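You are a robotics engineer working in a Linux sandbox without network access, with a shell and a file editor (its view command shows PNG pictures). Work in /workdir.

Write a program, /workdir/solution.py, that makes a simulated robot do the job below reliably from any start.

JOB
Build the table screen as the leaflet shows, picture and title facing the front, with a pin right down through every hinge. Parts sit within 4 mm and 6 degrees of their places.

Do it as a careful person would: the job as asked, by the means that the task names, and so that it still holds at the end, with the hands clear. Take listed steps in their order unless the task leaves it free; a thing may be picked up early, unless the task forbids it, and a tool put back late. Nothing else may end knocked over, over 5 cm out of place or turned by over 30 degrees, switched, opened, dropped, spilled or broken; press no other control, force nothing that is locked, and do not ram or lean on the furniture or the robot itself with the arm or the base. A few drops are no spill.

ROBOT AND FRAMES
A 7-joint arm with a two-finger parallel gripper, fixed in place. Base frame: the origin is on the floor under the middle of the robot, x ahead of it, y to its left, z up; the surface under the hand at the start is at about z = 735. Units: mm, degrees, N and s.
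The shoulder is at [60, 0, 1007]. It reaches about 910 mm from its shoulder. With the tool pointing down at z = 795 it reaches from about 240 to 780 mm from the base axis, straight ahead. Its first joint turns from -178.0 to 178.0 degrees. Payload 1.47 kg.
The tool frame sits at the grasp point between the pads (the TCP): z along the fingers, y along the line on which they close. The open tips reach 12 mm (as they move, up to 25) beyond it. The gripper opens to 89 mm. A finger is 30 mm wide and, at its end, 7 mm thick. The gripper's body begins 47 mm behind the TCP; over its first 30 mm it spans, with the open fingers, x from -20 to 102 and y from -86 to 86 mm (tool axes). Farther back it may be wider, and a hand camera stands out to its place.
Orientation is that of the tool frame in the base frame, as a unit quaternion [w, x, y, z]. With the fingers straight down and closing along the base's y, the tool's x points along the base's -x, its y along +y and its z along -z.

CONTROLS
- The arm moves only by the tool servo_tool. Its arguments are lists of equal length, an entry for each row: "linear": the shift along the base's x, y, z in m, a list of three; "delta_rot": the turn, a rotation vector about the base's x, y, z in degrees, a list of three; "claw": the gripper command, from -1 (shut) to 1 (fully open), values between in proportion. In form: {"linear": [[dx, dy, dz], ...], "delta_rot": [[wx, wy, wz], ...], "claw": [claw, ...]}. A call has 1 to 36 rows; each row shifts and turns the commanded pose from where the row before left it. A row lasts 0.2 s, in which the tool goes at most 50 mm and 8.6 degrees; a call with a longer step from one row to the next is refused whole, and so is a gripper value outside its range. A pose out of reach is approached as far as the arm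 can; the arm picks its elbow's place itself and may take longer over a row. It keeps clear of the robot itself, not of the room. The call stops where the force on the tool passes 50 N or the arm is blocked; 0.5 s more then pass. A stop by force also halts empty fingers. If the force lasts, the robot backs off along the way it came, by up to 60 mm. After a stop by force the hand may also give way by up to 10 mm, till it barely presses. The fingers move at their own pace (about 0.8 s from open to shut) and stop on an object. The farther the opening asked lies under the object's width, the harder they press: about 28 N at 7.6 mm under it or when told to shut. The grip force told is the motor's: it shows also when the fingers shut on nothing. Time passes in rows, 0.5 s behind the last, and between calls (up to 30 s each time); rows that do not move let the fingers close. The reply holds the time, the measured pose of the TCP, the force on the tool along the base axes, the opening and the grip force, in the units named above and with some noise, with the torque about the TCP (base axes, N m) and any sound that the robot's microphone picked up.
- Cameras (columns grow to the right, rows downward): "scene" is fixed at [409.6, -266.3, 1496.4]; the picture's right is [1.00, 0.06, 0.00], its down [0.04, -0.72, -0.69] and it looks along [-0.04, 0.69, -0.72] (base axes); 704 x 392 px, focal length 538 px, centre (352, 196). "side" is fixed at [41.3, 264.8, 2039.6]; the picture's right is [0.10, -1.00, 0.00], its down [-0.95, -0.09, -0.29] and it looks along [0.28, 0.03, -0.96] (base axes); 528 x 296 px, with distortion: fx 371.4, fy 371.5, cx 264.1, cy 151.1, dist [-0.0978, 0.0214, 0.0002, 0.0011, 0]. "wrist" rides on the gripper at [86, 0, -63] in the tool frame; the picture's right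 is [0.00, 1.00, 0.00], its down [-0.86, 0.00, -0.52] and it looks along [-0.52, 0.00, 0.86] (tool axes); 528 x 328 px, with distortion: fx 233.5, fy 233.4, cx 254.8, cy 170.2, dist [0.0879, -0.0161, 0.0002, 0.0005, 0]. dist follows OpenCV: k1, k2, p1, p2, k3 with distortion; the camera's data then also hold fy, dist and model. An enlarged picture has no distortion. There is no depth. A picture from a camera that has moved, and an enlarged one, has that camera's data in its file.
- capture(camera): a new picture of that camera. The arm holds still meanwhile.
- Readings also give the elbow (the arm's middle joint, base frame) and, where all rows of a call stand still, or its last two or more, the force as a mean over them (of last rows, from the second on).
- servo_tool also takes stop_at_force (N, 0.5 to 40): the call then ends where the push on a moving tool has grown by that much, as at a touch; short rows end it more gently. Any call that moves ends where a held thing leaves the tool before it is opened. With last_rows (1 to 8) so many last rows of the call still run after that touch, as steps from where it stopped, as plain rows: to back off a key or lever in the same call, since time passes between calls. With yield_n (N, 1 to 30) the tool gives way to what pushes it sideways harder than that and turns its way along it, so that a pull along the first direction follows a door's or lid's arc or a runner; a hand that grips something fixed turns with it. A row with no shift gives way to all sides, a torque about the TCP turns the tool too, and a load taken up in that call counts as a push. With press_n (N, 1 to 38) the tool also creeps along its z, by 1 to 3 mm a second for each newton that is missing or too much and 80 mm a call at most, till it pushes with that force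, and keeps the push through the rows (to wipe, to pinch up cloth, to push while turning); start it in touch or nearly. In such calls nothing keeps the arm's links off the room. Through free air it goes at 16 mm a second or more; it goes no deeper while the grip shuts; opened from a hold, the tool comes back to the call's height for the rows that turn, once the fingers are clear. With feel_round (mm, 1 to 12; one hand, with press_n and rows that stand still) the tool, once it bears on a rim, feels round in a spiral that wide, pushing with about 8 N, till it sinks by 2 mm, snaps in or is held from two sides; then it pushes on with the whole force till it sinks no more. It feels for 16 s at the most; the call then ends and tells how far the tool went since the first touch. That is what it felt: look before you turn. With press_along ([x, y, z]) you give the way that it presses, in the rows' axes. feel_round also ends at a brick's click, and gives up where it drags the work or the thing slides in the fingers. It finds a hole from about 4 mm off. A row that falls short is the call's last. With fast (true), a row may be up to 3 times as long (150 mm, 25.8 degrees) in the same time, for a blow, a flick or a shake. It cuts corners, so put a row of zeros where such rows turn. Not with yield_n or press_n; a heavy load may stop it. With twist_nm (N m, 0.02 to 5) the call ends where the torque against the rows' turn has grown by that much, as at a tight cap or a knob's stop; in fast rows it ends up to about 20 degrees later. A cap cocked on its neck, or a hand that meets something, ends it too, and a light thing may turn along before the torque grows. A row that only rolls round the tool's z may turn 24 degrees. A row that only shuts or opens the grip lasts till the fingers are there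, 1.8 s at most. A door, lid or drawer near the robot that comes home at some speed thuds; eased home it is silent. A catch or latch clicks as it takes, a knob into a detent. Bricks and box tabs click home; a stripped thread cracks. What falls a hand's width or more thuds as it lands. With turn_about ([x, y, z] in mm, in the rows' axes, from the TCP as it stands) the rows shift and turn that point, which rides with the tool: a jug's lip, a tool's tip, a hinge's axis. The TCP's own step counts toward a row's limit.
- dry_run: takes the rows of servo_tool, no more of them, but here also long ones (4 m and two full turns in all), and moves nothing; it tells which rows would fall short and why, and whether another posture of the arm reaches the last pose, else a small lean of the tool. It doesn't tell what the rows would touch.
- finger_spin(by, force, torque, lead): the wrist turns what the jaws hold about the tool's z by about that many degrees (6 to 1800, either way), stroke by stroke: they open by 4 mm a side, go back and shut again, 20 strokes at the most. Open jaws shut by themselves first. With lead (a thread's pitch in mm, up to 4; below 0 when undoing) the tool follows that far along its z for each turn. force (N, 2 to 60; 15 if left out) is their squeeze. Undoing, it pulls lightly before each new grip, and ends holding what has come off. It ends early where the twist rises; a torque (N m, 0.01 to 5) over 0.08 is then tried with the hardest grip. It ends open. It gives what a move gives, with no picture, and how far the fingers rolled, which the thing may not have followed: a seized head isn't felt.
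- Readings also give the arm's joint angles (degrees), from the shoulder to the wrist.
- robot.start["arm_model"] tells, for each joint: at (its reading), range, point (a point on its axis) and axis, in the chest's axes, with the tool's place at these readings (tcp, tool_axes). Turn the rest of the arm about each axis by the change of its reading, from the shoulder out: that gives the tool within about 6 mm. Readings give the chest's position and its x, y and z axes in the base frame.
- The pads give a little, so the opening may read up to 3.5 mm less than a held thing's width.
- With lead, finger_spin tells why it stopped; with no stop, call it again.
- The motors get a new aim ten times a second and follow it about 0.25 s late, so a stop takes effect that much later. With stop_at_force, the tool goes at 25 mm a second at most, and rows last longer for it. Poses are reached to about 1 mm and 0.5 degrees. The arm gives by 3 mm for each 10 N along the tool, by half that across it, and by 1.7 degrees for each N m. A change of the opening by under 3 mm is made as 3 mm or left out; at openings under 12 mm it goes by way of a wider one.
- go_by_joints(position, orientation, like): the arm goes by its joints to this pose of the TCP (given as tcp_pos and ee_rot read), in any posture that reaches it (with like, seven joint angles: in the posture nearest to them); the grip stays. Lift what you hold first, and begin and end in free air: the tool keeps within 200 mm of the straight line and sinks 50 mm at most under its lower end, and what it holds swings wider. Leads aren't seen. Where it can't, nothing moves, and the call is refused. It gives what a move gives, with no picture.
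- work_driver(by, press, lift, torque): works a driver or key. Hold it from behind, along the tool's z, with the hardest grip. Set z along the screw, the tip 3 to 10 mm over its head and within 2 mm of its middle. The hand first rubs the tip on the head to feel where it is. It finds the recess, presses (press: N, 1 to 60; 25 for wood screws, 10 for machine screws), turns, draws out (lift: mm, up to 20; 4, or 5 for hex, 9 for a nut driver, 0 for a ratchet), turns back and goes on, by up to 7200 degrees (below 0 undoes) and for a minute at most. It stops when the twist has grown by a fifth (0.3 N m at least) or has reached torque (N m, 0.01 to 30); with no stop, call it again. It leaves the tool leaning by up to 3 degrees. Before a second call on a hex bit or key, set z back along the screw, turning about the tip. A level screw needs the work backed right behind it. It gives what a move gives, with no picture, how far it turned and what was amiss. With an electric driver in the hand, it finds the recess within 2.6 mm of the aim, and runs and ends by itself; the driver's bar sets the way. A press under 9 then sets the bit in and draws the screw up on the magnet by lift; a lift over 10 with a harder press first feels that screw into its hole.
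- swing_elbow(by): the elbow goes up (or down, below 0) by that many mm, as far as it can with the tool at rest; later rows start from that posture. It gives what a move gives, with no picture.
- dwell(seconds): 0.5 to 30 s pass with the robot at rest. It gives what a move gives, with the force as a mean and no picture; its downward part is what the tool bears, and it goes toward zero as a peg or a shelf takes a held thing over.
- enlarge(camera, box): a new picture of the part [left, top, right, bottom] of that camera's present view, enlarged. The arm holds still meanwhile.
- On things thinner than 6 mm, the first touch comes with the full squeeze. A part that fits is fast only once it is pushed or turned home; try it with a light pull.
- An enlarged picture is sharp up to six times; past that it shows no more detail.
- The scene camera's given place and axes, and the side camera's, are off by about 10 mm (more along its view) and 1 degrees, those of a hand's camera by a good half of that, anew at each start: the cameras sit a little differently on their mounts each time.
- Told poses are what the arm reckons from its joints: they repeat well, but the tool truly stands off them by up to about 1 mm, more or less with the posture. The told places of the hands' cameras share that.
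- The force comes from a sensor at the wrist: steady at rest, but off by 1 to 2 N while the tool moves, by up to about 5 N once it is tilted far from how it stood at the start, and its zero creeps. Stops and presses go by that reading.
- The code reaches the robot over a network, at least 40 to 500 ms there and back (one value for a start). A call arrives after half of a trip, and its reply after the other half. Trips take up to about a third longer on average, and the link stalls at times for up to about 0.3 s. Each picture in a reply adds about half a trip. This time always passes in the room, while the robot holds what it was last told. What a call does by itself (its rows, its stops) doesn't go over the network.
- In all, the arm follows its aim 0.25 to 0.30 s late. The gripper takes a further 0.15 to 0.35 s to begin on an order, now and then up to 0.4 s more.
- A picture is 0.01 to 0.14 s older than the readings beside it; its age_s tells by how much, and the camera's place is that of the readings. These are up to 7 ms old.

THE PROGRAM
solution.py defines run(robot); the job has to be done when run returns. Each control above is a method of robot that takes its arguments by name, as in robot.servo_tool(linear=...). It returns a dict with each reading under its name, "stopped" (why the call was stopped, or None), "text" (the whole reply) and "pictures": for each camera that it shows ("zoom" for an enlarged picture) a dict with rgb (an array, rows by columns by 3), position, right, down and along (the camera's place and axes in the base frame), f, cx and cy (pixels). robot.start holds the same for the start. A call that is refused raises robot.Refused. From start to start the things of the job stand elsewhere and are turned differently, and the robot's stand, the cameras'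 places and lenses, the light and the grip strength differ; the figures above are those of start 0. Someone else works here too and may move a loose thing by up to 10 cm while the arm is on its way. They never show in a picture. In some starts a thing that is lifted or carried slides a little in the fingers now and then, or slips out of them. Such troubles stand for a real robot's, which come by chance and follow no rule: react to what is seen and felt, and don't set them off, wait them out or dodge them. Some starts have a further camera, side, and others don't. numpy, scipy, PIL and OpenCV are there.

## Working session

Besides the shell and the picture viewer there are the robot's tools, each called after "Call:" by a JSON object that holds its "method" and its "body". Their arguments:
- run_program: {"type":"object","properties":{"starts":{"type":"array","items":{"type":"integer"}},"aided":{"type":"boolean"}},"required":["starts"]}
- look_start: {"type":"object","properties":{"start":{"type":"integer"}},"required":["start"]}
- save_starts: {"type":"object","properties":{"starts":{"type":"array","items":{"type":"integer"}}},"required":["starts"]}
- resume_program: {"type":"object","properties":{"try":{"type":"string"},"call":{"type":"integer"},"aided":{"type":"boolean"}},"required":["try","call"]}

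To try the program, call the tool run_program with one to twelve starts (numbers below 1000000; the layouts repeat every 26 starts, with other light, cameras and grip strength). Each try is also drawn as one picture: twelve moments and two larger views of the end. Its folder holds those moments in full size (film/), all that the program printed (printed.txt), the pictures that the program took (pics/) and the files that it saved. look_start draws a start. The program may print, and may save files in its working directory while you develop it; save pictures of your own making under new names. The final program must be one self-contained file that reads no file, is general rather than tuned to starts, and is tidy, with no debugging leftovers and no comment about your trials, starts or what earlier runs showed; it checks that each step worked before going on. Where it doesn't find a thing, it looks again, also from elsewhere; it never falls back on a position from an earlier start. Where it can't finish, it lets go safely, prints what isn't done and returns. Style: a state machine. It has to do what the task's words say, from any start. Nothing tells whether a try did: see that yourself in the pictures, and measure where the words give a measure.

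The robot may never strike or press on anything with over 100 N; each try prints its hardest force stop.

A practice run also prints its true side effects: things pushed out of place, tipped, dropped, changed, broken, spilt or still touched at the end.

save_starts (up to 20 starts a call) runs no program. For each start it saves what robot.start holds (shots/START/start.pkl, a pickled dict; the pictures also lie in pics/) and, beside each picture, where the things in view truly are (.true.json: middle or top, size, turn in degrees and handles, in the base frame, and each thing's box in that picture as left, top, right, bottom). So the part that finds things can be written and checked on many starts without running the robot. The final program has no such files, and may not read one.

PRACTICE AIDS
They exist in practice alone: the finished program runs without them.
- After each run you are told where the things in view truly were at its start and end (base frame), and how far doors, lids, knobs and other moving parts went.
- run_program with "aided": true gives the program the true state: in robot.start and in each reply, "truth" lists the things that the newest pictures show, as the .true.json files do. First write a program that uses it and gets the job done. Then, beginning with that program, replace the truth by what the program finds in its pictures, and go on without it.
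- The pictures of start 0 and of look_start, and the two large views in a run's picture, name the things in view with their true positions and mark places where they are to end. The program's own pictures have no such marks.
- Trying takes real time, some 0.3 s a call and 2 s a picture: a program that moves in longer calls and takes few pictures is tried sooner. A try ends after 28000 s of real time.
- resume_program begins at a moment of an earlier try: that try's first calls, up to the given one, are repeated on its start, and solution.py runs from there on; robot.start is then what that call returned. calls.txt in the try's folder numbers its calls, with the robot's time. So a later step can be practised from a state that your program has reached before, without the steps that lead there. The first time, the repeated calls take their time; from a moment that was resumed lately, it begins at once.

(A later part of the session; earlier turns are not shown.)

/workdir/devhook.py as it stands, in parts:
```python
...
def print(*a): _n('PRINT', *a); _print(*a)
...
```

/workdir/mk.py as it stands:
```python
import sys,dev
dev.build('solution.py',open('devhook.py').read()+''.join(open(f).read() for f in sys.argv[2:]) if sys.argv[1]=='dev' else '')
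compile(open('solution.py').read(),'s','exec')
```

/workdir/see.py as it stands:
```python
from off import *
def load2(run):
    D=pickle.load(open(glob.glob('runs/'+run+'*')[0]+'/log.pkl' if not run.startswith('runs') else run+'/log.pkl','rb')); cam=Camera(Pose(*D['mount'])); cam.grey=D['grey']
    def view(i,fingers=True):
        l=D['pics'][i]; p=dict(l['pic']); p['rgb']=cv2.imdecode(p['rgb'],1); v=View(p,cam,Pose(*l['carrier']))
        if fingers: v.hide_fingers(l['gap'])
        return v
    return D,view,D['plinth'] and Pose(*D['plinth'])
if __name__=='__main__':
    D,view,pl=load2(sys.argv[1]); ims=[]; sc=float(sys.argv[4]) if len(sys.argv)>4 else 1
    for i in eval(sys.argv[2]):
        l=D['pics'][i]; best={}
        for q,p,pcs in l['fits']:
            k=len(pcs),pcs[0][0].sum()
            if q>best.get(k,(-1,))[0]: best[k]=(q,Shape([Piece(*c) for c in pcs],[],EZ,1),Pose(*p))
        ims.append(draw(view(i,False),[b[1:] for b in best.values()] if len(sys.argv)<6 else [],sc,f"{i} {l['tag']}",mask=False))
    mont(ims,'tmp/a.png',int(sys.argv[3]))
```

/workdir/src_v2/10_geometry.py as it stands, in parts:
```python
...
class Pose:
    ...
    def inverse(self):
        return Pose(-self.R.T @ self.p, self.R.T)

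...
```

```bash
cd /workdir && python3 summ.py 033 | grep -v "UNTWIST\|survey\|inspect\|332. 100\|328. 100" | cut -c1-200 | head -50; python3 - <<'EOF'
from see import *
for run in ('033_start92','033_start114','033_start116','027_start78','028_start81','029_start82'):
    D,view,pl=load2(run); print(run); last={}
    for i,l in enumerate(D['pics']):
        for t in l['truth'] or []:
            if t['name'].startswith('hinge'):
                p=pl.inverse()(t['centre']); k=(round(p[0]/25),p[1]>-100)
                a=t.get('turn',t.get('turned',t.get('yaw')))
                if p[1]>-100 and (abs(a-last.get(k,-45))>2.5): print('  ',i,l['tag'],round(l['t']),p,a)
                last[k]=a
EOF
```

```text
== runs/033_start104
 179.1 seen blue leaf #20 2.5 [ 0.2 -0.2 0.1 2.1 0.4 0.2] TRUE [-0. 0.3 0.4] tilt 2
 193.4 STRAIGHTENED blue leaf
 280.7 measure #26 slid [ -0.1 0.4 -22.3 0.2 0.1 0.1] seat [-0. -0. -0.] TRUE [ 0.3 -0.2 2.5] tilt 0
 763.1 measure #66 slid [ 0. -0.4 0.3 2.3 -0.3 0.2] seat [0. 0. 0.] TRUE [-0.2 0.6 0.3] tilt 0
== runs/033_start106
 626.2 measure #64 slid [ 0.1 0.3 0.4 2.8 0.2 -0. ] seat [0. 0. 0.] TRUE [-0.4 -0. 1.1] tilt 0
== runs/033_start108
 635.5 measure #64 slid [-0.3 -0. 0. 2.3 -0. 0.1] seat [0. 0. 0.] TRUE [ 0.2 -0.2 0. ] tilt 0
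== runs/033_start109
 639.7 measure #65 slid [-0.4 0.3 0.4 2.8 -0.4 -0. ] seat [0. 0. 0.] TRUE [ 1.1 0.4 -0.8] tilt 1
== runs/033_start112
 637.2 measure #65 slid [-0.4 -0.6 -0.1 2.2 0.1 0.1] seat [0. 0. 0.] TRUE [0. 0.2 0.5] tilt 0
== runs/033_start114
 189.3 measure #22 slid [ 0.3 -0. -5.9 -0.2 -0.1 -0. ] seat [ 0.5 0.1 -0. ] TRUE [-0.4 -0.3 2. ] tilt 0
 339.3 seen red leaf #32 3.2 [ 0.2 -0.5 1.1 2.3 0.3 0.3] TRUE [-0.7 0.8 -0.2] tilt 2
 352.1 STRAIGHTENED red leaf
 366.5 examine pin 1 #36 [c0.65,0.64,0.64,0.63,0.62 s0.00 0.00] [ 0. -60. 52.] None 
 687.2 TEXT ['stopped in row 6: the held thing left the tool; the commanded pose is now the measured one'] [20.6, -16.9, 3.1, 150.0, 11.7, 33.4, 149.8]
 687.2 PRINT carry: stopped in row 6: the held thing left the tool; the commanded pose is now the measured one
 700.6 SIGHT #67 [-0.3 0.8 0. 0. -0. -0.1]
 705.9 seen title plate #68 None None 
 722.1 STUDY title plate #71 [ 124.6 -165. -18. ] None 
== runs/033_start115
 556.9 examine pin 5 #55 [c0.57,0.54,0.48,0.45,0.42 s0.00 0.08] [ -0. -60. 52.] None 
 669.9 measure #66 slid [ 0. 0. 0.3 2.3 0. -0.2] seat [0. 0. 0.] TRUE [-0.1 -0.2 -0.5] tilt 0
== runs/033_start116
 330.3 measure #31 slid [ 0.6 -0.3 -4.6 -0. -0.3 -0. ] seat [-0.2 -0. -0. ] TRUE [ 0.6 -0.2 0.1] tilt 0
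 677.1 measure #64 slid [-0.4 0.2 -0.1 2.6 0.2 -0.1] seat [0. 0. 0.] TRUE [ 0.3 0.2 -0.2] tilt 0
== runs/033_start92
 614.2 measure #64 slid [-0. -0.2 0.7 2.2 -0. -0.1] seat [0. 0. 0.] TRUE [-0.1 0.3 -0.6] tilt 0
== runs/033_start93
 104.2 measure #16 slid [ 0.3 -0.2 -2.3 -0. -0.2 -0. ] seat [ 0.2 -0.1 -0. ] TRUE [0.8 1.2 2.3] tilt 1
 653.1 measure #64 slid [-0.2 0.4 0.7 2.3 -0.1 0.2] seat [0. 0. 0.] TRUE [1. 0.7 0.5] tilt 0
033_start92
   41 see_grip pin 2 393 [-50.2  24.4 166. ] -32.0
033_start114
   39 seen_at pin 1 405 [-100.8    0.5   68.9] -30.0
   43 see_grip pin 2 442 [-52.   23.8 166.9] -52.0
033_start116
   36 see_grip pin 1 377 [-100.3   -0.1  167.1] -52.0
027_start78
   51 see_grip pin 4 517 [ 49.   26.  166.9] -61.0
028_start81
   47 seen_at pin 2 520 [-50.4  24.7  68.3] -37.0
029_start82
   55 see_grip pin 2 594 [-49.9  23.7 167.3] -56.0
```

```bash
cd /workdir && python3 mk.py final && wc -l solution.py && grep -c "_D\[\|truth\|development" solution.py; tail -30 solution.py; cp solution.py final_v2.py
```

```text
1484 solution.py
0
        arm, part = self.arm, self.part
        if part and not self.holding():
            arm.grip(max(arm.opening, min(arm.gap + SPARE, FULL_GAP), 30))
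        arm.move(drawn_in(arm.aim.shifted(45 * EZ * (arm.aim.p[2] < HIGH - 45))), 12)
        arm.untwist()
        plinth = self.calibrated and self.sight_plinth(self.plinth)
        if plinth:
            self.follow_plinth(plinth)
        return self.resume if plinth or self.holding() else self.find_plinth    # a held part may hide the plinth

    def resume(self):
        if self.holding():
            return self.set_down
        if self.part and self.part.grip:
            self.part.grip = None
            return self.check
        return self.choose

    def give_up(self):
        """Lowers whatever is in the hand onto bare board till it rests, lets go and withdraws."""
        if self.holding():
            spot = self.plinth @ Pose((120, -100, BOARD_LEVEL), DOWN)
            self.arm.travel(spot, HIGH, 25)
            self.arm.move(spot, 5, TOUCH)
            self.let_go()
        return self.withdraw


def run(robot):
    Job(robot).run()
```

Call:
{"method": "run_program", "body": {"starts": [16,17,18,19,20,21,22,23,24,25]}}

```text
start 16: the program ran to its end; ended at 1274 s after 530 calls; force stops 0; side effects: none; picture: runs/034_start16/film.png
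truly, at the start (base frame, mm): purple screen leaf middle [669.0, 94.0, 803.0], turned -45.0 degrees; blue screen leaf middle [316.0, 568.0, 803.0], turned -45.0 degrees; teal screen leaf middle [786.0, 98.0, 803.0], turned -45.0 degrees; green screen leaf middle [440.0, 571.0, 803.0], turned -45.0 degrees; orange screen leaf middle [313.0, 451.0, 803.0], turned -45.0 degrees; red screen leaf middle [783.0, 228.0, 803.0], turned -45.0 degrees; hinge pin middle [374.0, 357.0, 797.0], turned -45.0 degrees; hinge pin middle [401.0, 330.0, 797.0], turned -45.0 degrees; hinge pin middle [428.0, 303.0, 797.0], turned -45.0 degrees; hinge pin middle [455.0, 276.0, 797.0], turned -45.0 degrees; hinge pin middle [482.0, 250.0, 797.0], turned -45.0 degrees; title plate middle [567.0, 175.0, 759.0], turned -45.0 degrees; screen board middle [556.0, 342.0, 782.0], turned -45.0 degrees; slate plinth middle [595.0, 380.0, 762.0], turned -45.0 degrees
truly, at the end (base frame, mm): purple screen leaf middle [516.0, 474.0, 821.0], turned -70.0 degrees; blue screen leaf middle [550.0, 443.0, 821.0], turned -20.0 degrees; teal screen leaf middle [586.0, 407.0, 821.0], turned -70.0 degrees; green screen leaf middle [622.0, 371.0, 821.0], turned -20.0 degrees; orange screen leaf middle [657.0, 335.0, 821.0], turned -70.0 degrees; red screen leaf middle [689.0, 301.0, 821.0], turned -20.0 degrees; hinge pin middle [524.0, 453.0, 845.0], turned -45.0 degrees; hinge pin middle [428.0, 304.0, 797.0], turned -33.0 degrees; hinge pin middle [577.0, 434.0, 845.0], turned -30.0 degrees; hinge pin middle [455.0, 277.0, 797.0], turned -45.0 degrees; hinge pin middle [596.0, 381.0, 845.0], turned -45.0 degrees; title plate middle [567.0, 175.0, 759.0], turned -45.0 degrees; screen board middle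 [556.0, 342.0, 782.0], turned -45.0 degrees; slate plinth middle [595.0, 381.0, 762.0], turned -45.0 degrees
Not done: pin 4, pin 5, title plate

start 17: the program ran to its end; ended at 662 s after 309 calls; force stops 0; side effects: none; picture: runs/034_start17/film.png
truly, at the start (base frame, mm): purple screen leaf middle [599.0, 165.0, 803.0], turned -45.0 degrees; blue screen leaf middle [245.0, 639.0, 803.0], turned -45.0 degrees; teal screen leaf middle [716.0, 168.0, 803.0], turned -45.0 degrees; green screen leaf middle [369.0, 642.0, 803.0], turned -45.0 degrees; orange screen leaf middle [242.0, 522.0, 803.0], turned -45.0 degrees; red screen leaf middle [712.0, 299.0, 803.0], turned -45.0 degrees; hinge pin middle [303.0, 428.0, 797.0], turned -45.0 degrees; hinge pin middle [330.0, 401.0, 797.0], turned -45.0 degrees; hinge pin middle [357.0, 374.0, 797.0], turned -45.0 degrees; hinge pin middle [384.0, 347.0, 797.0], turned -45.0 degrees; hinge pin middle [411.0, 320.0, 797.0], turned -45.0 degrees; title plate middle [496.0, 246.0, 759.0], turned -45.0 degrees; screen board middle [486.0, 412.0, 782.0], turned -45.0 degrees; slate plinth middle [525.0, 451.0, 762.0], turned -45.0 degrees
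truly, at the end (base frame, mm): purple screen leaf middle [445.0, 545.0, 821.0], turned -70.0 degrees; blue screen leaf middle [479.0, 514.0, 821.0], turned -20.0 degrees; teal screen leaf middle [515.0, 478.0, 821.0], turned -70.0 degrees; green screen leaf middle [551.0, 442.0, 821.0], turned -20.0 degrees; orange screen leaf middle [587.0, 406.0, 821.0], turned -70.0 degrees; red screen leaf middle [618.0, 371.0, 821.0], turned -20.0 degrees; hinge pin middle [453.0, 523.0, 845.0], turned -45.0 degrees; hinge pin middle [577.0, 432.0, 845.0], turned -45.0 degrees; hinge pin middle [597.0, 379.0, 845.0], turned -31.0 degrees; hinge pin middle [525.0, 451.0, 845.0], turned -53.0 degrees; hinge pin middle [506.0, 505.0, 845.0], turned -45.0 degrees; title plate middle [501.0, 428.0, 777.0], turned -45.0 degrees; slate plinth middle [525.0, 451.0, 762.0], turned -45.0 degrees; screen board middle [486.0, 412.0, 782.0], turned -45.0 degrees; screen leaflet middle [677.0, 660.0, 868.0], turned -36.0 degrees
The screen is built.

start 18: the program ran to its end; ended at 682 s after 319 calls; force stops 0; side effects: none; picture: runs/034_start18/film.png
truly, at the start (base frame, mm): purple screen leaf middle [634.0, -12.0, 803.0], turned -45.0 degrees; blue screen leaf middle [281.0, 462.0, 803.0], turned -45.0 degrees; teal screen leaf middle [751.0, -8.0, 803.0], turned -45.0 degrees; green screen leaf middle [404.0, 465.0, 803.0], turned -45.0 degrees; orange screen leaf middle [277.0, 345.0, 803.0], turned -45.0 degrees; red screen leaf middle [748.0, 122.0, 803.0], turned -45.0 degrees; hinge pin middle [339.0, 251.0, 797.0], turned -45.0 degrees; hinge pin middle [366.0, 224.0, 797.0], turned -45.0 degrees; hinge pin middle [392.0, 197.0, 797.0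], turned -45.0 degrees; hinge pin middle [419.0, 170.0, 797.0], turned -45.0 degrees; title plate middle [532.0, 69.0, 759.0], turned -45.0 degrees
truly, at the end (base frame, mm): purple screen leaf middle [481.0, 369.0, 821.0], turned -70.0 degrees; blue screen leaf middle [515.0, 337.0, 821.0], turned -20.0 degrees; teal screen leaf middle [551.0, 301.0, 821.0], turned -70.0 degrees; green screen leaf middle [587.0, 265.0, 821.0], turned -20.0 degrees; orange screen leaf middle [623.0, 229.0, 821.0], turned -69.0 degrees; red screen leaf middle [655.0, 195.0, 821.0], turned -20.0 degrees; hinge pin middle [541.0, 327.0, 845.0], turned -44.0 degrees; hinge pin middle [561.0, 274.0, 845.0], turned -45.0 degrees; hinge pin middle [633.0, 203.0, 845.0], turned -29.0 degrees; hinge pin middle [613.0, 255.0, 845.0], turned -44.0 degrees; hinge pin middle [489.0, 346.0, 845.0], turned -44.0 degrees; title plate middle [537.0, 251.0, 777.0], turned -45.0 degrees; slate plinth middle [560.0, 274.0, 762.0], turned -45.0 degrees; screen board middle [521.0, 235.0, 782.0], turned -45.0 degrees; screen leaflet middle [693.0, 489.0, 868.0], turned -43.0 degrees
The screen is built.

start 19: the program ran to its end; ended at 671 s after 320 calls; force stops 0; side effects: none; picture: runs/034_start19/film.png
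truly, at the start (base frame, mm): purple screen leaf middle [599.0, 94.0, 803.0], turned -45.0 degrees; blue screen leaf middle [245.0, 568.0, 803.0], turned -45.0 degrees; teal screen leaf middle [716.0, 98.0, 803.0], turned -45.0 degrees; green screen leaf middle [369.0, 571.0, 803.0], turned -45.0 degrees; orange screen leaf middle [242.0, 451.0, 803.0], turned -45.0 degrees; red screen leaf middle [712.0, 228.0, 803.0], turned -45.0 degrees; hinge pin middle [303.0, 357.0, 797.0], turned -45.0 degrees; hinge pin middle [330.0, 330.0, 797.0], turned -45.0 degrees; hinge pin middle [357.0, 303.0, 797.0], turned -45.0 degrees; hinge pin middle [384.0, 276.0, 797.0], turned -45.0 degrees; hinge pin middle [411.0, 250.0, 797.0], turned -45.0 degrees; title plate middle [496.0, 175.0, 759.0], turned -45.0 degrees; screen board middle [486.0, 342.0, 782.0], turned -45.0 degrees; slate plinth middle [525.0, 380.0, 762.0], turned -45.0 degrees; screen leaflet middle [650.0, 601.0, 868.0], turned -52.0 degrees
truly, at the end (base frame, mm): purple screen leaf middle [445.0, 475.0, 821.0], turned -69.0 degrees; blue screen leaf middle [480.0, 443.0, 821.0], turned -20.0 degrees; teal screen leaf middle [516.0, 407.0, 821.0], turned -70.0 degrees; green screen leaf middle [552.0, 371.0, 821.0], turned -20.0 degrees; orange screen leaf middle [587.0, 335.0, 821.0], turned -70.0 degrees; red screen leaf middle [619.0, 301.0, 821.0], turned -20.0 degrees; hinge pin middle [454.0, 452.0, 845.0], turned -45.0 degrees; hinge pin middle [578.0, 361.0, 845.0], turned -45.0 degrees; hinge pin middle [597.0, 308.0, 845.0], turned -32.0 degrees; hinge pin middle [526.0, 381.0, 845.0], turned -46.0 degrees; hinge pin middle [506.0, 433.0, 845.0], turned -45.0 degrees; title plate middle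 [502.0, 357.0, 777.0], turned -45.0 degrees; slate plinth middle [525.0, 380.0, 762.0], turned -45.0 degrees; screen board middle [486.0, 342.0, 782.0], turned -45.0 degrees; screen leaflet middle [650.0, 601.0, 868.0], turned -52.0 degrees
The screen is built.

start 20: the program ran to its end; ended at 669 s after 315 calls; force stops 0; side effects: none; picture: runs/034_start20/film.png
truly, at the start (base frame, mm): purple screen leaf middle [528.0, 94.0, 803.0], turned -45.0 degrees; blue screen leaf middle [175.0, 568.0, 803.0], turned -45.0 degrees; teal screen leaf middle [645.0, 98.0, 803.0], turned -45.0 degrees; green screen leaf middle [298.0, 571.0, 803.0], turned -45.0 degrees; orange screen leaf middle [171.0, 451.0, 803.0], turned -45.0 degrees; red screen leaf middle [642.0, 228.0, 803.0], turned -45.0 degrees; hinge pin middle [233.0, 357.0, 797.0], turned -45.0 degrees; hinge pin middle [260.0, 330.0, 797.0], turned -45.0 degrees; hinge pin middle [286.0, 303.0, 797.0], turned -45.0 degrees; hinge pin middle [313.0, 276.0, 797.0], turned -45.0 degrees; hinge pin middle [340.0, 250.0, 797.0], turned -45.0 degrees; title plate middle [426.0, 175.0, 759.0], turned -45.0 degrees
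truly, at the end (base frame, mm): purple screen leaf middle [374.0, 475.0, 821.0], turned -70.0 degrees; blue screen leaf middle [408.0, 443.0, 821.0], turned -20.0 degrees; teal screen leaf middle [445.0, 407.0, 821.0], turned -69.0 degrees; green screen leaf middle [481.0, 371.0, 821.0], turned -20.0 degrees; orange screen leaf middle [517.0, 335.0, 821.0], turned -70.0 degrees; red screen leaf middle [548.0, 301.0, 821.0], turned -20.0 degrees; hinge pin middle [454.0, 381.0, 845.0], turned -45.0 degrees; hinge pin middle [527.0, 309.0, 845.0], turned -45.0 degrees; hinge pin middle [382.0, 452.0, 845.0], turned -46.0 degrees; hinge pin middle [507.0, 362.0, 845.0], turned -44.0 degrees; hinge pin middle [434.0, 433.0, 845.0], turned -44.0 degrees; title plate middle [431.0, 357.0, 777.0], turned -45.0 degrees; slate plinth middle [454.0, 380.0, 762.0], turned -45.0 degrees; screen board middle [415.0, 342.0, 782.0], turned -45.0 degrees; screen leaflet middle [613.0, 589.0, 868.0], turned -42.0 degrees; yellow duster middle [856.0, 300.0, 751.0], its own corners [[894.0, 301.0, 736.0], [888.0, 373.0, 744.0], [871.0, 340.0, 762.0], [860.0, 180.0, 736.0]], 30% lying open
The screen is built.

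start 21: the program ran to its end; ended at 671 s after 309 calls; force stops 0; side effects: none; picture: runs/034_start21/film.png
truly, at the start (base frame, mm): purple screen leaf middle [599.0, 24.0, 803.0], turned -45.0 degrees; blue screen leaf middle [245.0, 497.0, 803.0], turned -45.0 degrees; teal screen leaf middle [716.0, 27.0, 803.0], turned -45.0 degrees; green screen leaf middle [369.0, 501.0, 803.0], turned -45.0 degrees; orange screen leaf middle [242.0, 380.0, 803.0], turned -45.0 degrees; red screen leaf middle [712.0, 157.0, 803.0], turned -45.0 degrees; hinge pin middle [303.0, 286.0, 797.0], turned -45.0 degrees; hinge pin middle [330.0, 260.0, 797.0], turned -45.0 degrees; hinge pin middle [357.0, 233.0, 797.0], turned -45.0 degrees; hinge pin middle [384.0, 206.0, 797.0], turned -45.0 degrees; hinge pin middle [411.0, 179.0, 797.0], turned -45.0 degrees; title plate middle [496.0, 105.0, 759.0], turned -45.0 degrees
truly, at the end (base frame, mm): purple screen leaf middle [445.0, 404.0, 821.0], turned -70.0 degrees; blue screen leaf middle [479.0, 372.0, 821.0], turned -19.0 degrees; teal screen leaf middle [515.0, 336.0, 821.0], turned -70.0 degrees; green screen leaf middle [551.0, 300.0, 821.0], turned -20.0 degrees; orange screen leaf middle [587.0, 265.0, 821.0], turned -70.0 degrees; red screen leaf middle [619.0, 230.0, 821.0], turned -20.0 degrees; hinge pin middle [453.0, 382.0, 845.0], turned -45.0 degrees; hinge pin middle [597.0, 238.0, 845.0], turned -45.0 degrees; hinge pin middle [578.0, 291.0, 845.0], turned -43.0 degrees; hinge pin middle [525.0, 310.0, 845.0], turned -46.0 degrees; hinge pin middle [506.0, 363.0, 845.0], turned -43.0 degrees; title plate middle [501.0, 287.0, 777.0], turned -45.0 degrees; slate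 plinth middle [525.0, 310.0, 762.0], turned -45.0 degrees; screen board middle [486.0, 271.0, 782.0], turned -45.0 degrees; screen leaflet middle [683.0, 492.0, 868.0], turned -43.0 degrees
The screen is built.

start 22: the program ran to its end; ended at 654 s after 308 calls; force stops 0; side effects: none; picture: runs/034_start22/film.png
truly, at the start (base frame, mm): purple screen leaf middle [563.0, 130.0, 803.0], turned -45.0 degrees; blue screen leaf middle [210.0, 603.0, 803.0], turned -45.0 degrees; teal screen leaf middle [680.0, 133.0, 803.0], turned -45.0 degrees; green screen leaf middle [334.0, 607.0, 803.0], turned -45.0 degrees; orange screen leaf middle [206.0, 486.0, 803.0], turned -45.0 degrees; red screen leaf middle [677.0, 263.0, 803.0], turned -45.0 degrees; hinge pin middle [268.0, 392.0, 797.0], turned -45.0 degrees; hinge pin middle [295.0, 366.0, 797.0], turned -45.0 degrees; hinge pin middle [322.0, 339.0, 797.0], turned -45.0 degrees; hinge pin middle [349.0, 312.0, 797.0], turned -45.0 degrees; hinge pin middle [375.0, 285.0, 797.0], turned -45.0 degrees; title plate middle [461.0, 211.0, 759.0], turned -45.0 degrees; screen board middle [450.0, 377.0, 782.0], turned -45.0 degrees; slate plinth middle [489.0, 416.0, 762.0], turned -45.0 degrees; screen leaflet middle [638.0, 580.0, 868.0], turned -44.0 degrees
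truly, at the end (base frame, mm): purple screen leaf middle [410.0, 510.0, 821.0], turned -70.0 degrees; blue screen leaf middle [444.0, 478.0, 821.0], turned -20.0 degrees; teal screen leaf middle [480.0, 442.0, 821.0], turned -70.0 degrees; green screen leaf middle [516.0, 406.0, 821.0], turned -20.0 degrees; orange screen leaf middle [552.0, 371.0, 821.0], turned -70.0 degrees; red screen leaf middle [584.0, 336.0, 821.0], turned -20.0 degrees; hinge pin middle [418.0, 488.0, 845.0], turned -43.0 degrees; hinge pin middle [542.0, 397.0, 845.0], turned -43.0 degrees; hinge pin middle [562.0, 344.0, 845.0], turned -45.0 degrees; hinge pin middle [490.0, 416.0, 845.0], turned -47.0 degrees; hinge pin middle [471.0, 469.0, 845.0], turned -44.0 degrees; title plate middle [466.0, 393.0, 777.0], turned -45.0 degrees; slate plinth middle [489.0, 416.0, 762.0], turned -45.0 degrees; screen leaflet middle [638.0, 580.0, 868.0], turned -44.0 degrees; screen board middle [450.0, 377.0, 782.0], turned -45.0 degrees; yellow duster middle [891.0, 335.0, 751.0], its own corners [[929.0, 336.0, 736.0], [923.0, 408.0, 744.0], [906.0, 375.0, 762.0], [895.0, 215.0, 736.0]], 30% lying open
The screen is built.

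start 23: the program ran to its end; ended at 683 s after 319 calls; force stops 0; side effects: none; picture: runs/034_start23/film.png
truly, at the start (base frame, mm): purple screen leaf middle [563.0, 130.0, 803.0], turned -45.0 degrees; blue screen leaf middle [210.0, 603.0, 803.0], turned -45.0 degrees; teal screen leaf middle [680.0, 133.0, 803.0], turned -45.0 degrees; green screen leaf middle [334.0, 607.0, 803.0], turned -45.0 degrees; orange screen leaf middle [206.0, 486.0, 803.0], turned -45.0 degrees; red screen leaf middle [677.0, 263.0, 803.0], turned -45.0 degrees; hinge pin middle [268.0, 392.0, 797.0], turned -45.0 degrees; hinge pin middle [295.0, 366.0, 797.0], turned -45.0 degrees; hinge pin middle [322.0, 339.0, 797.0], turned -45.0 degrees; hinge pin middle [349.0, 312.0, 797.0], turned -45.0 degrees; hinge pin middle [375.0, 285.0, 797.0], turned -45.0 degrees; title plate middle [461.0, 211.0, 759.0], turned -45.0 degrees
truly, at the end (base frame, mm): purple screen leaf middle [410.0, 510.0, 821.0], turned -69.0 degrees; blue screen leaf middle [444.0, 478.0, 821.0], turned -20.0 degrees; teal screen leaf middle [480.0, 443.0, 821.0], turned -70.0 degrees; green screen leaf middle [516.0, 406.0, 821.0], turned -20.0 degrees; orange screen leaf middle [552.0, 370.0, 821.0], turned -70.0 degrees; red screen leaf middle [584.0, 336.0, 821.0], turned -20.0 degrees; hinge pin middle [418.0, 488.0, 845.0], turned -44.0 degrees; hinge pin middle [562.0, 344.0, 845.0], turned -45.0 degrees; hinge pin middle [543.0, 396.0, 845.0], turned -45.0 degrees; hinge pin middle [490.0, 416.0, 845.0], turned -45.0 degrees; hinge pin middle [471.0, 469.0, 845.0], turned -44.0 degrees; title plate middle [466.0, 392.0, 777.0], turned -45.0 degrees; slate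 plinth middle [489.0, 416.0, 762.0], turned -45.0 degrees; screen board middle [450.0, 377.0, 782.0], turned -45.0 degrees; screen leaflet middle [663.0, 606.0, 868.0], turned -54.0 degrees; yellow duster middle [891.0, 335.0, 751.0], its own corners [[929.0, 336.0, 736.0], [923.0, 408.0, 744.0], [906.0, 375.0, 762.0], [895.0, 215.0, 736.0]], 30% lying open
The screen is built.

start 24: the program ran to its end; ended at 780 s after 343 calls; force stops 0; side effects: none; picture: runs/034_start24/film.png
truly, at the start (base frame, mm): purple screen leaf middle [634.0, 59.0, 803.0], turned -45.0 degrees; blue screen leaf middle [281.0, 532.0, 803.0], turned -45.0 degrees; teal screen leaf middle [751.0, 62.0, 803.0], turned -45.0 degrees; green screen leaf middle [404.0, 536.0, 803.0], turned -45.0 degrees; orange screen leaf middle [277.0, 416.0, 803.0], turned -45.0 degrees; red screen leaf middle [748.0, 193.0, 803.0], turned -45.0 degrees; hinge pin middle [339.0, 322.0, 797.0], turned -45.0 degrees; hinge pin middle [366.0, 295.0, 797.0], turned -45.0 degrees; hinge pin middle [392.0, 268.0, 797.0], turned -45.0 degrees; hinge pin middle [419.0, 241.0, 797.0], turned -45.0 degrees; hinge pin middle [446.0, 214.0, 797.0], turned -45.0 degrees; title plate middle [532.0, 140.0, 759.0], turned -45.0 degrees
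truly, at the end (base frame, mm): purple screen leaf middle [480.0, 439.0, 821.0], turned -69.0 degrees; blue screen leaf middle [515.0, 407.0, 821.0], turned -20.0 degrees; teal screen leaf middle [551.0, 371.0, 821.0], turned -70.0 degrees; green screen leaf middle [587.0, 335.0, 821.0], turned -19.0 degrees; orange screen leaf middle [623.0, 300.0, 821.0], turned -70.0 degrees; red screen leaf middle [654.0, 265.0, 821.0], turned -20.0 degrees; hinge pin middle [489.0, 417.0, 845.0], turned -44.0 degrees; hinge pin middle [541.0, 397.0, 845.0], turned -45.0 degrees; hinge pin middle [561.0, 345.0, 845.0], turned -45.0 degrees; hinge pin middle [633.0, 274.0, 845.0], turned -45.0 degrees; hinge pin middle [613.0, 326.0, 845.0], turned -44.0 degrees; title plate middle [537.0, 321.0, 777.0], turned -45.0 degrees; slate plinth middle [560.0, 345.0, 762.0], turned -45.0 degrees; screen board middle [521.0, 306.0, 782.0], turned -45.0 degrees; screen leaflet middle [762.0, 511.0, 868.0], turned -42.0 degrees
pick: stopped in row 5: the held thing left the tool; the commanded pose is now the measured one
The screen is built.

start 25: the program ran to its end; ended at 652 s after 310 calls; force stops 0; side effects: none; picture: runs/034_start25/film.png
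truly, at the start (base frame, mm): purple screen leaf middle [563.0, 130.0, 803.0], turned -45.0 degrees; blue screen leaf middle [210.0, 603.0, 803.0], turned -45.0 degrees; teal screen leaf middle [680.0, 133.0, 803.0], turned -45.0 degrees; green screen leaf middle [334.0, 607.0, 803.0], turned -45.0 degrees; orange screen leaf middle [206.0, 486.0, 803.0], turned -45.0 degrees; red screen leaf middle [677.0, 263.0, 803.0], turned -45.0 degrees; hinge pin middle [268.0, 392.0, 797.0], turned -45.0 degrees; hinge pin middle [295.0, 366.0, 797.0], turned -45.0 degrees; hinge pin middle [322.0, 339.0, 797.0], turned -45.0 degrees; hinge pin middle [349.0, 312.0, 797.0], turned -45.0 degrees; hinge pin middle [375.0, 285.0, 797.0], turned -45.0 degrees; title plate middle [461.0, 211.0, 759.0], turned -45.0 degrees
truly, at the end (base frame, mm): purple screen leaf middle [410.0, 510.0, 821.0], turned -70.0 degrees; blue screen leaf middle [444.0, 478.0, 821.0], turned -19.0 degrees; teal screen leaf middle [480.0, 442.0, 821.0], turned -70.0 degrees; green screen leaf middle [516.0, 406.0, 821.0], turned -20.0 degrees; orange screen leaf middle [552.0, 371.0, 821.0], turned -70.0 degrees; red screen leaf middle [583.0, 336.0, 821.0], turned -21.0 degrees; hinge pin middle [418.0, 487.0, 845.0], turned -44.0 degrees; hinge pin middle [561.0, 344.0, 845.0], turned -46.0 degrees; hinge pin middle [490.0, 415.0, 845.0], turned -45.0 degrees; hinge pin middle [471.0, 469.0, 845.0], turned -44.0 degrees; hinge pin middle [542.0, 396.0, 845.0], turned -44.0 degrees; title plate middle [466.0, 393.0, 777.0], turned -45.0 degrees; slate plinth middle [489.0, 416.0, 762.0], turned -45.0 degrees; screen board middle [450.0, 377.0, 782.0], turned -45.0 degrees; screen leaflet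 middle [586.0, 656.0, 868.0], turned -45.0 degrees
The screen is built.
```

```bash
cd /workdir && ls && ls runs | tail -15 && cat runs/034_16/printed.txt 2>/dev/null; ls runs | grep 034
```

```text
an.py
base_aided.py
col2.py
colstat.py
dev.py
devhook.py
dims.py
dims2.py
e1.py
e10.py
e11.py
e12.py
e13.py
e14.py
e15.py
e2.py
e3.py
e4.py
e5.py
e6.py
e7.py
e8.py
e9.py
ed.py
explib.py
final_v2.py
fit1.py
fit2.py
mk.py
mont.py
nn.py
off.py
pics
runs
see.py
shots
showlog.py
solution.py
src
src_v1
src_v2
start0
summ.py
t1.py
t2.py
t3.py
t4.py
t5.py
t6.py
t7.py
t_e3.py
t_e4.py
t_e5.py
t_f.py
t_fall.py
t_h.py
t_held.py
t_list.py
t_m.py
t_p3.py
t_plan.py
t_plan2.py
t_seat.py
t_title.py
t_title2.py
tmp
vis.py
x_cfg.py
x_drop.py
x_fall.py
x_give.py
x_hand.py
x_posture.py
x_slip.py
x_teal.py
033_start114
033_start115
033_start116
033_start92
033_start93
034_start16
034_start17
034_start18
034_start19
034_start20
034_start21
034_start22
034_start23
034_start24
034_start25
034_start16
034_start17
034_start18
034_start19
034_start20
034_start21
034_start22
034_start23
034_start24
034_start25
```

```bash
cd /workdir && cat src/40_arm.py
```

```text
# ---------------------------------------------------------------- the arm

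DOWN = np.diag([1.0, -1.0, -1.0])
SHOULDER = np.array([60.0, 0.0, 1007.0])
FULL_GAP = 88.8
SURFACE = 735.0         # about the height of the table
HIGH = SURFACE + 330    # at this height the hand clears everything on it


class Trouble(Exception):
    """A step did not go as planned."""


def tool_axes(yaw, lean=0.0):
    """Fingers down with the camera on the side `yaw`; the hand leans toward that side by `lean`."""
    return turn(yaw * EZ) @ DOWN @ turn(-lean * EY)


def tool_yaw(R):
    _, _, z, w = Rotation.from_matrix(R @ DOWN).as_quat()
    return wrap(2 * np.degrees(np.arctan2(z, w)))


def tool_tilt(pose):
    return 180 - pose.tilt


def wrist_of(pose):
    """Where the wrist is, from the shoulder, with the tool at this pose."""
    return pose((0, 0, -246.8)) - SHOULDER


def wrist_roll(pose):
    """About what the last joint reads with the tool at this pose."""
    return wrap(heading(wrist_of(pose)) - tool_yaw(pose.R))


def in_reach(pose):
    wrist = wrist_of(pose)
    return np.hypot(np.hypot(*wrist[:2]) - 76, wrist[2]) < 638


def drawn_in(pose):
    """The pose, brought toward the robot as far as it takes to reach it."""
    for _ in range(100):
        if in_reach(pose):
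            break
        pose = pose.shifted(-4 * toward(heading(pose.p - SHOULDER)))
    return pose


def at_level(pose, z):
    return pose.shifted(max(0.0, z - pose.p[2]) * EZ)


class Arm:
    def __init__(self, robot):
        self.robot = robot
        self.note(robot.start)
        self.aim, self.opening = self.pose, FULL_GAP
        self.lens = robot.start["pictures"]["wrist"]
        self.told_mount = self.pose.inverse() @ told_pose(self.lens)
        self.camera = Camera(self.told_mount)

    def note(self, reply):
        w, x, y, z = reply["ee_rot"]
        self.pose = Pose(reply["tcp_pos"], Rotation.from_quat([x, y, z, w]).as_matrix())
        self.gap, self.joints, self.force = reply["finger_gap"], reply["joint angles"], np.array(reply["contact_force"])
        return reply

    def rows(self, shifts, turns, **options):
        claw = [float(np.clip(2 * self.opening / FULL_GAP - 1, -1, 1))] * len(shifts)
        return self.note(self.robot.servo_tool(linear=(np.array(shifts) / 1000).tolist(),
                                               delta_rot=np.array(turns).tolist(), claw=claw, **options))["stopped"]

    def grip(self, opening, rest=2):
        self.opening = opening
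        self.rows(np.zeros((rest, 3)), np.zeros((rest, 3)))

    def move(self, target, step=40.0, touch=None, spin=None):
        """Goes straight to the pose.  With `touch` (N) it ends at a contact, and tells whether it met one."""
        start, force, first, last = self.aim, self.force, tool_yaw(self.aim.R), tool_yaw(target.R)
        spin = wrap(last - first) if spin is None else spin
        leans = [turn_vector(tool_axes(yaw).T @ pose.R) for yaw, pose in ((first, start), (last, target))]
        size = max(np.linalg.norm(target.p - start.p) / step, (abs(spin) + np.linalg.norm(leans[1] - leans[0])) / 8)
        share = np.linspace(0, 1, int(size if touch else 1.5 * size) + 2)
        if not touch:
            share = np.r_[share ** 2 * (3 - 2 * share), 1]
        axes = [tool_axes(first + spin * s) @ turn(leans[0] + s * (leans[1] - leans[0])) for s in share]
        shifts = np.outer(np.diff(share), target.p - start.p)
        turns = [turn_vector(b @ a.T) for a, b in zip(axes, axes[1:])]
        for k in range(0, len(shifts), 36):
            stopped = self.rows(shifts[k:k + 36], turns[k:k + 36], **({"stop_at_force": touch} if touch else {}))
            if stopped:
                self.aim = self.pose
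                if touch:
                    return True
                raise Trouble(stopped)
        if touch and np.linalg.norm(self.force - force) > touch:    # a contact in the last rows stops nothing
            self.aim = target
            return True
        off, twist = self.pose.p - target.p, turn_vector(self.pose.R @ target.R.T)
        if np.linalg.norm(off) > 5 or np.linalg.norm(twist) > 2.5:
            self.aim = self.pose
            raise Trouble("the arm fell short of its aim")
        self.aim = target if touch else Pose(target.p + off / 2, turn(twist / 2) @ target.R)
        return False

    def rise(self, level, step=40.0):
        if self.aim.p[2] < level - 2:
            self.move(drawn_in(at_level(self.aim, level)), step)

    def travel(self, target, level, step=40.0, bound_for=None):
        """Goes to above the pose at a safe level, turning the way that keeps the wrist in its range."""
        self.rise(level, step)
        above = drawn_in(at_level(target, level))
        now = heading(self.aim.p - SHOULDER) - self.joints[6]
        now += wrap(tool_yaw(self.aim.R) - now)
        middle = heading((above.p if bound_for is None else (above.p + bound_for) / 2) - SHOULDER)
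        self.move(above, step, spin=middle + wrap(tool_yaw(above.R) - middle) - now)

    @property
    def twisted(self):
        """Near the end of the wrist's range the servo lets the elbow drift round."""
        return abs(self.joints[2]) > 45

    def swing(self, target):
        """Goes by the joints to high above the pose, into a plain posture."""
        try:
            self.rise(HIGH - 100, 25)
            self.rise(HIGH, 25)
        except Trouble:
            self.note(self.robot.swing_elbow(by=150))
            self.aim = self.pose
            self.rise(HIGH, 25)
        above = drawn_in(at_level(target, HIGH))
        x, y, z, w = Rotation.from_matrix(above.R).as_quat().tolist()
        self.note(self.robot.go_by_joints(position=above.p.tolist(), orientation=[w, x, y, z],
                                          like=[heading(wrist_of(above)), 0, 0, 100, 0, 80, wrist_roll(above)]))
        self.aim = self.pose

    def untwist(self):
        bearing, roll = heading(self.aim.p - SHOULDER), float(np.clip(self.joints[6], -90, 90))
        self.swing(Pose(SHOULDER + 420 * toward(bearing), tool_axes(bearing - roll)))

    def stance(self, point, yaw, lean, distance):
        """The tool's pose from which the hand camera looks at the point."""
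        R = tool_axes(yaw, lean)
        return Pose(point - R @ self.camera.mount((0, 0, distance)), R)

    def look(self, point, radius, fingers=True):
        """A picture from the hand, enlarged to what lies within `radius` of the point."""
        q = (self.pose @ self.camera.mount).inverse()(point)
        size = np.array(self.lens["rgb"].shape[1::-1]) / 2
        half = size * np.clip(self.lens["f"] * radius / max(q[2], 1) / size[1], 1 / 5, 1)
        pixel = q[:2] / max(q[2], 1) * self.lens["f"] + (self.lens["cx"], self.lens["cy"])
        centre = np.clip(pixel, half, 2 * size - half)
        box = np.r_[centre - half, centre + half].round().astype(int).tolist()
        picture = self.robot.enlarge(camera="wrist", box=box)["pictures"]["zoom"]
        view = View(picture, self.camera, Pose(self.pose.p, told_pose(picture).R @ self.told_mount.R.T))
        if fingers:
            view.hide_fingers(self.gap)
        return view
```

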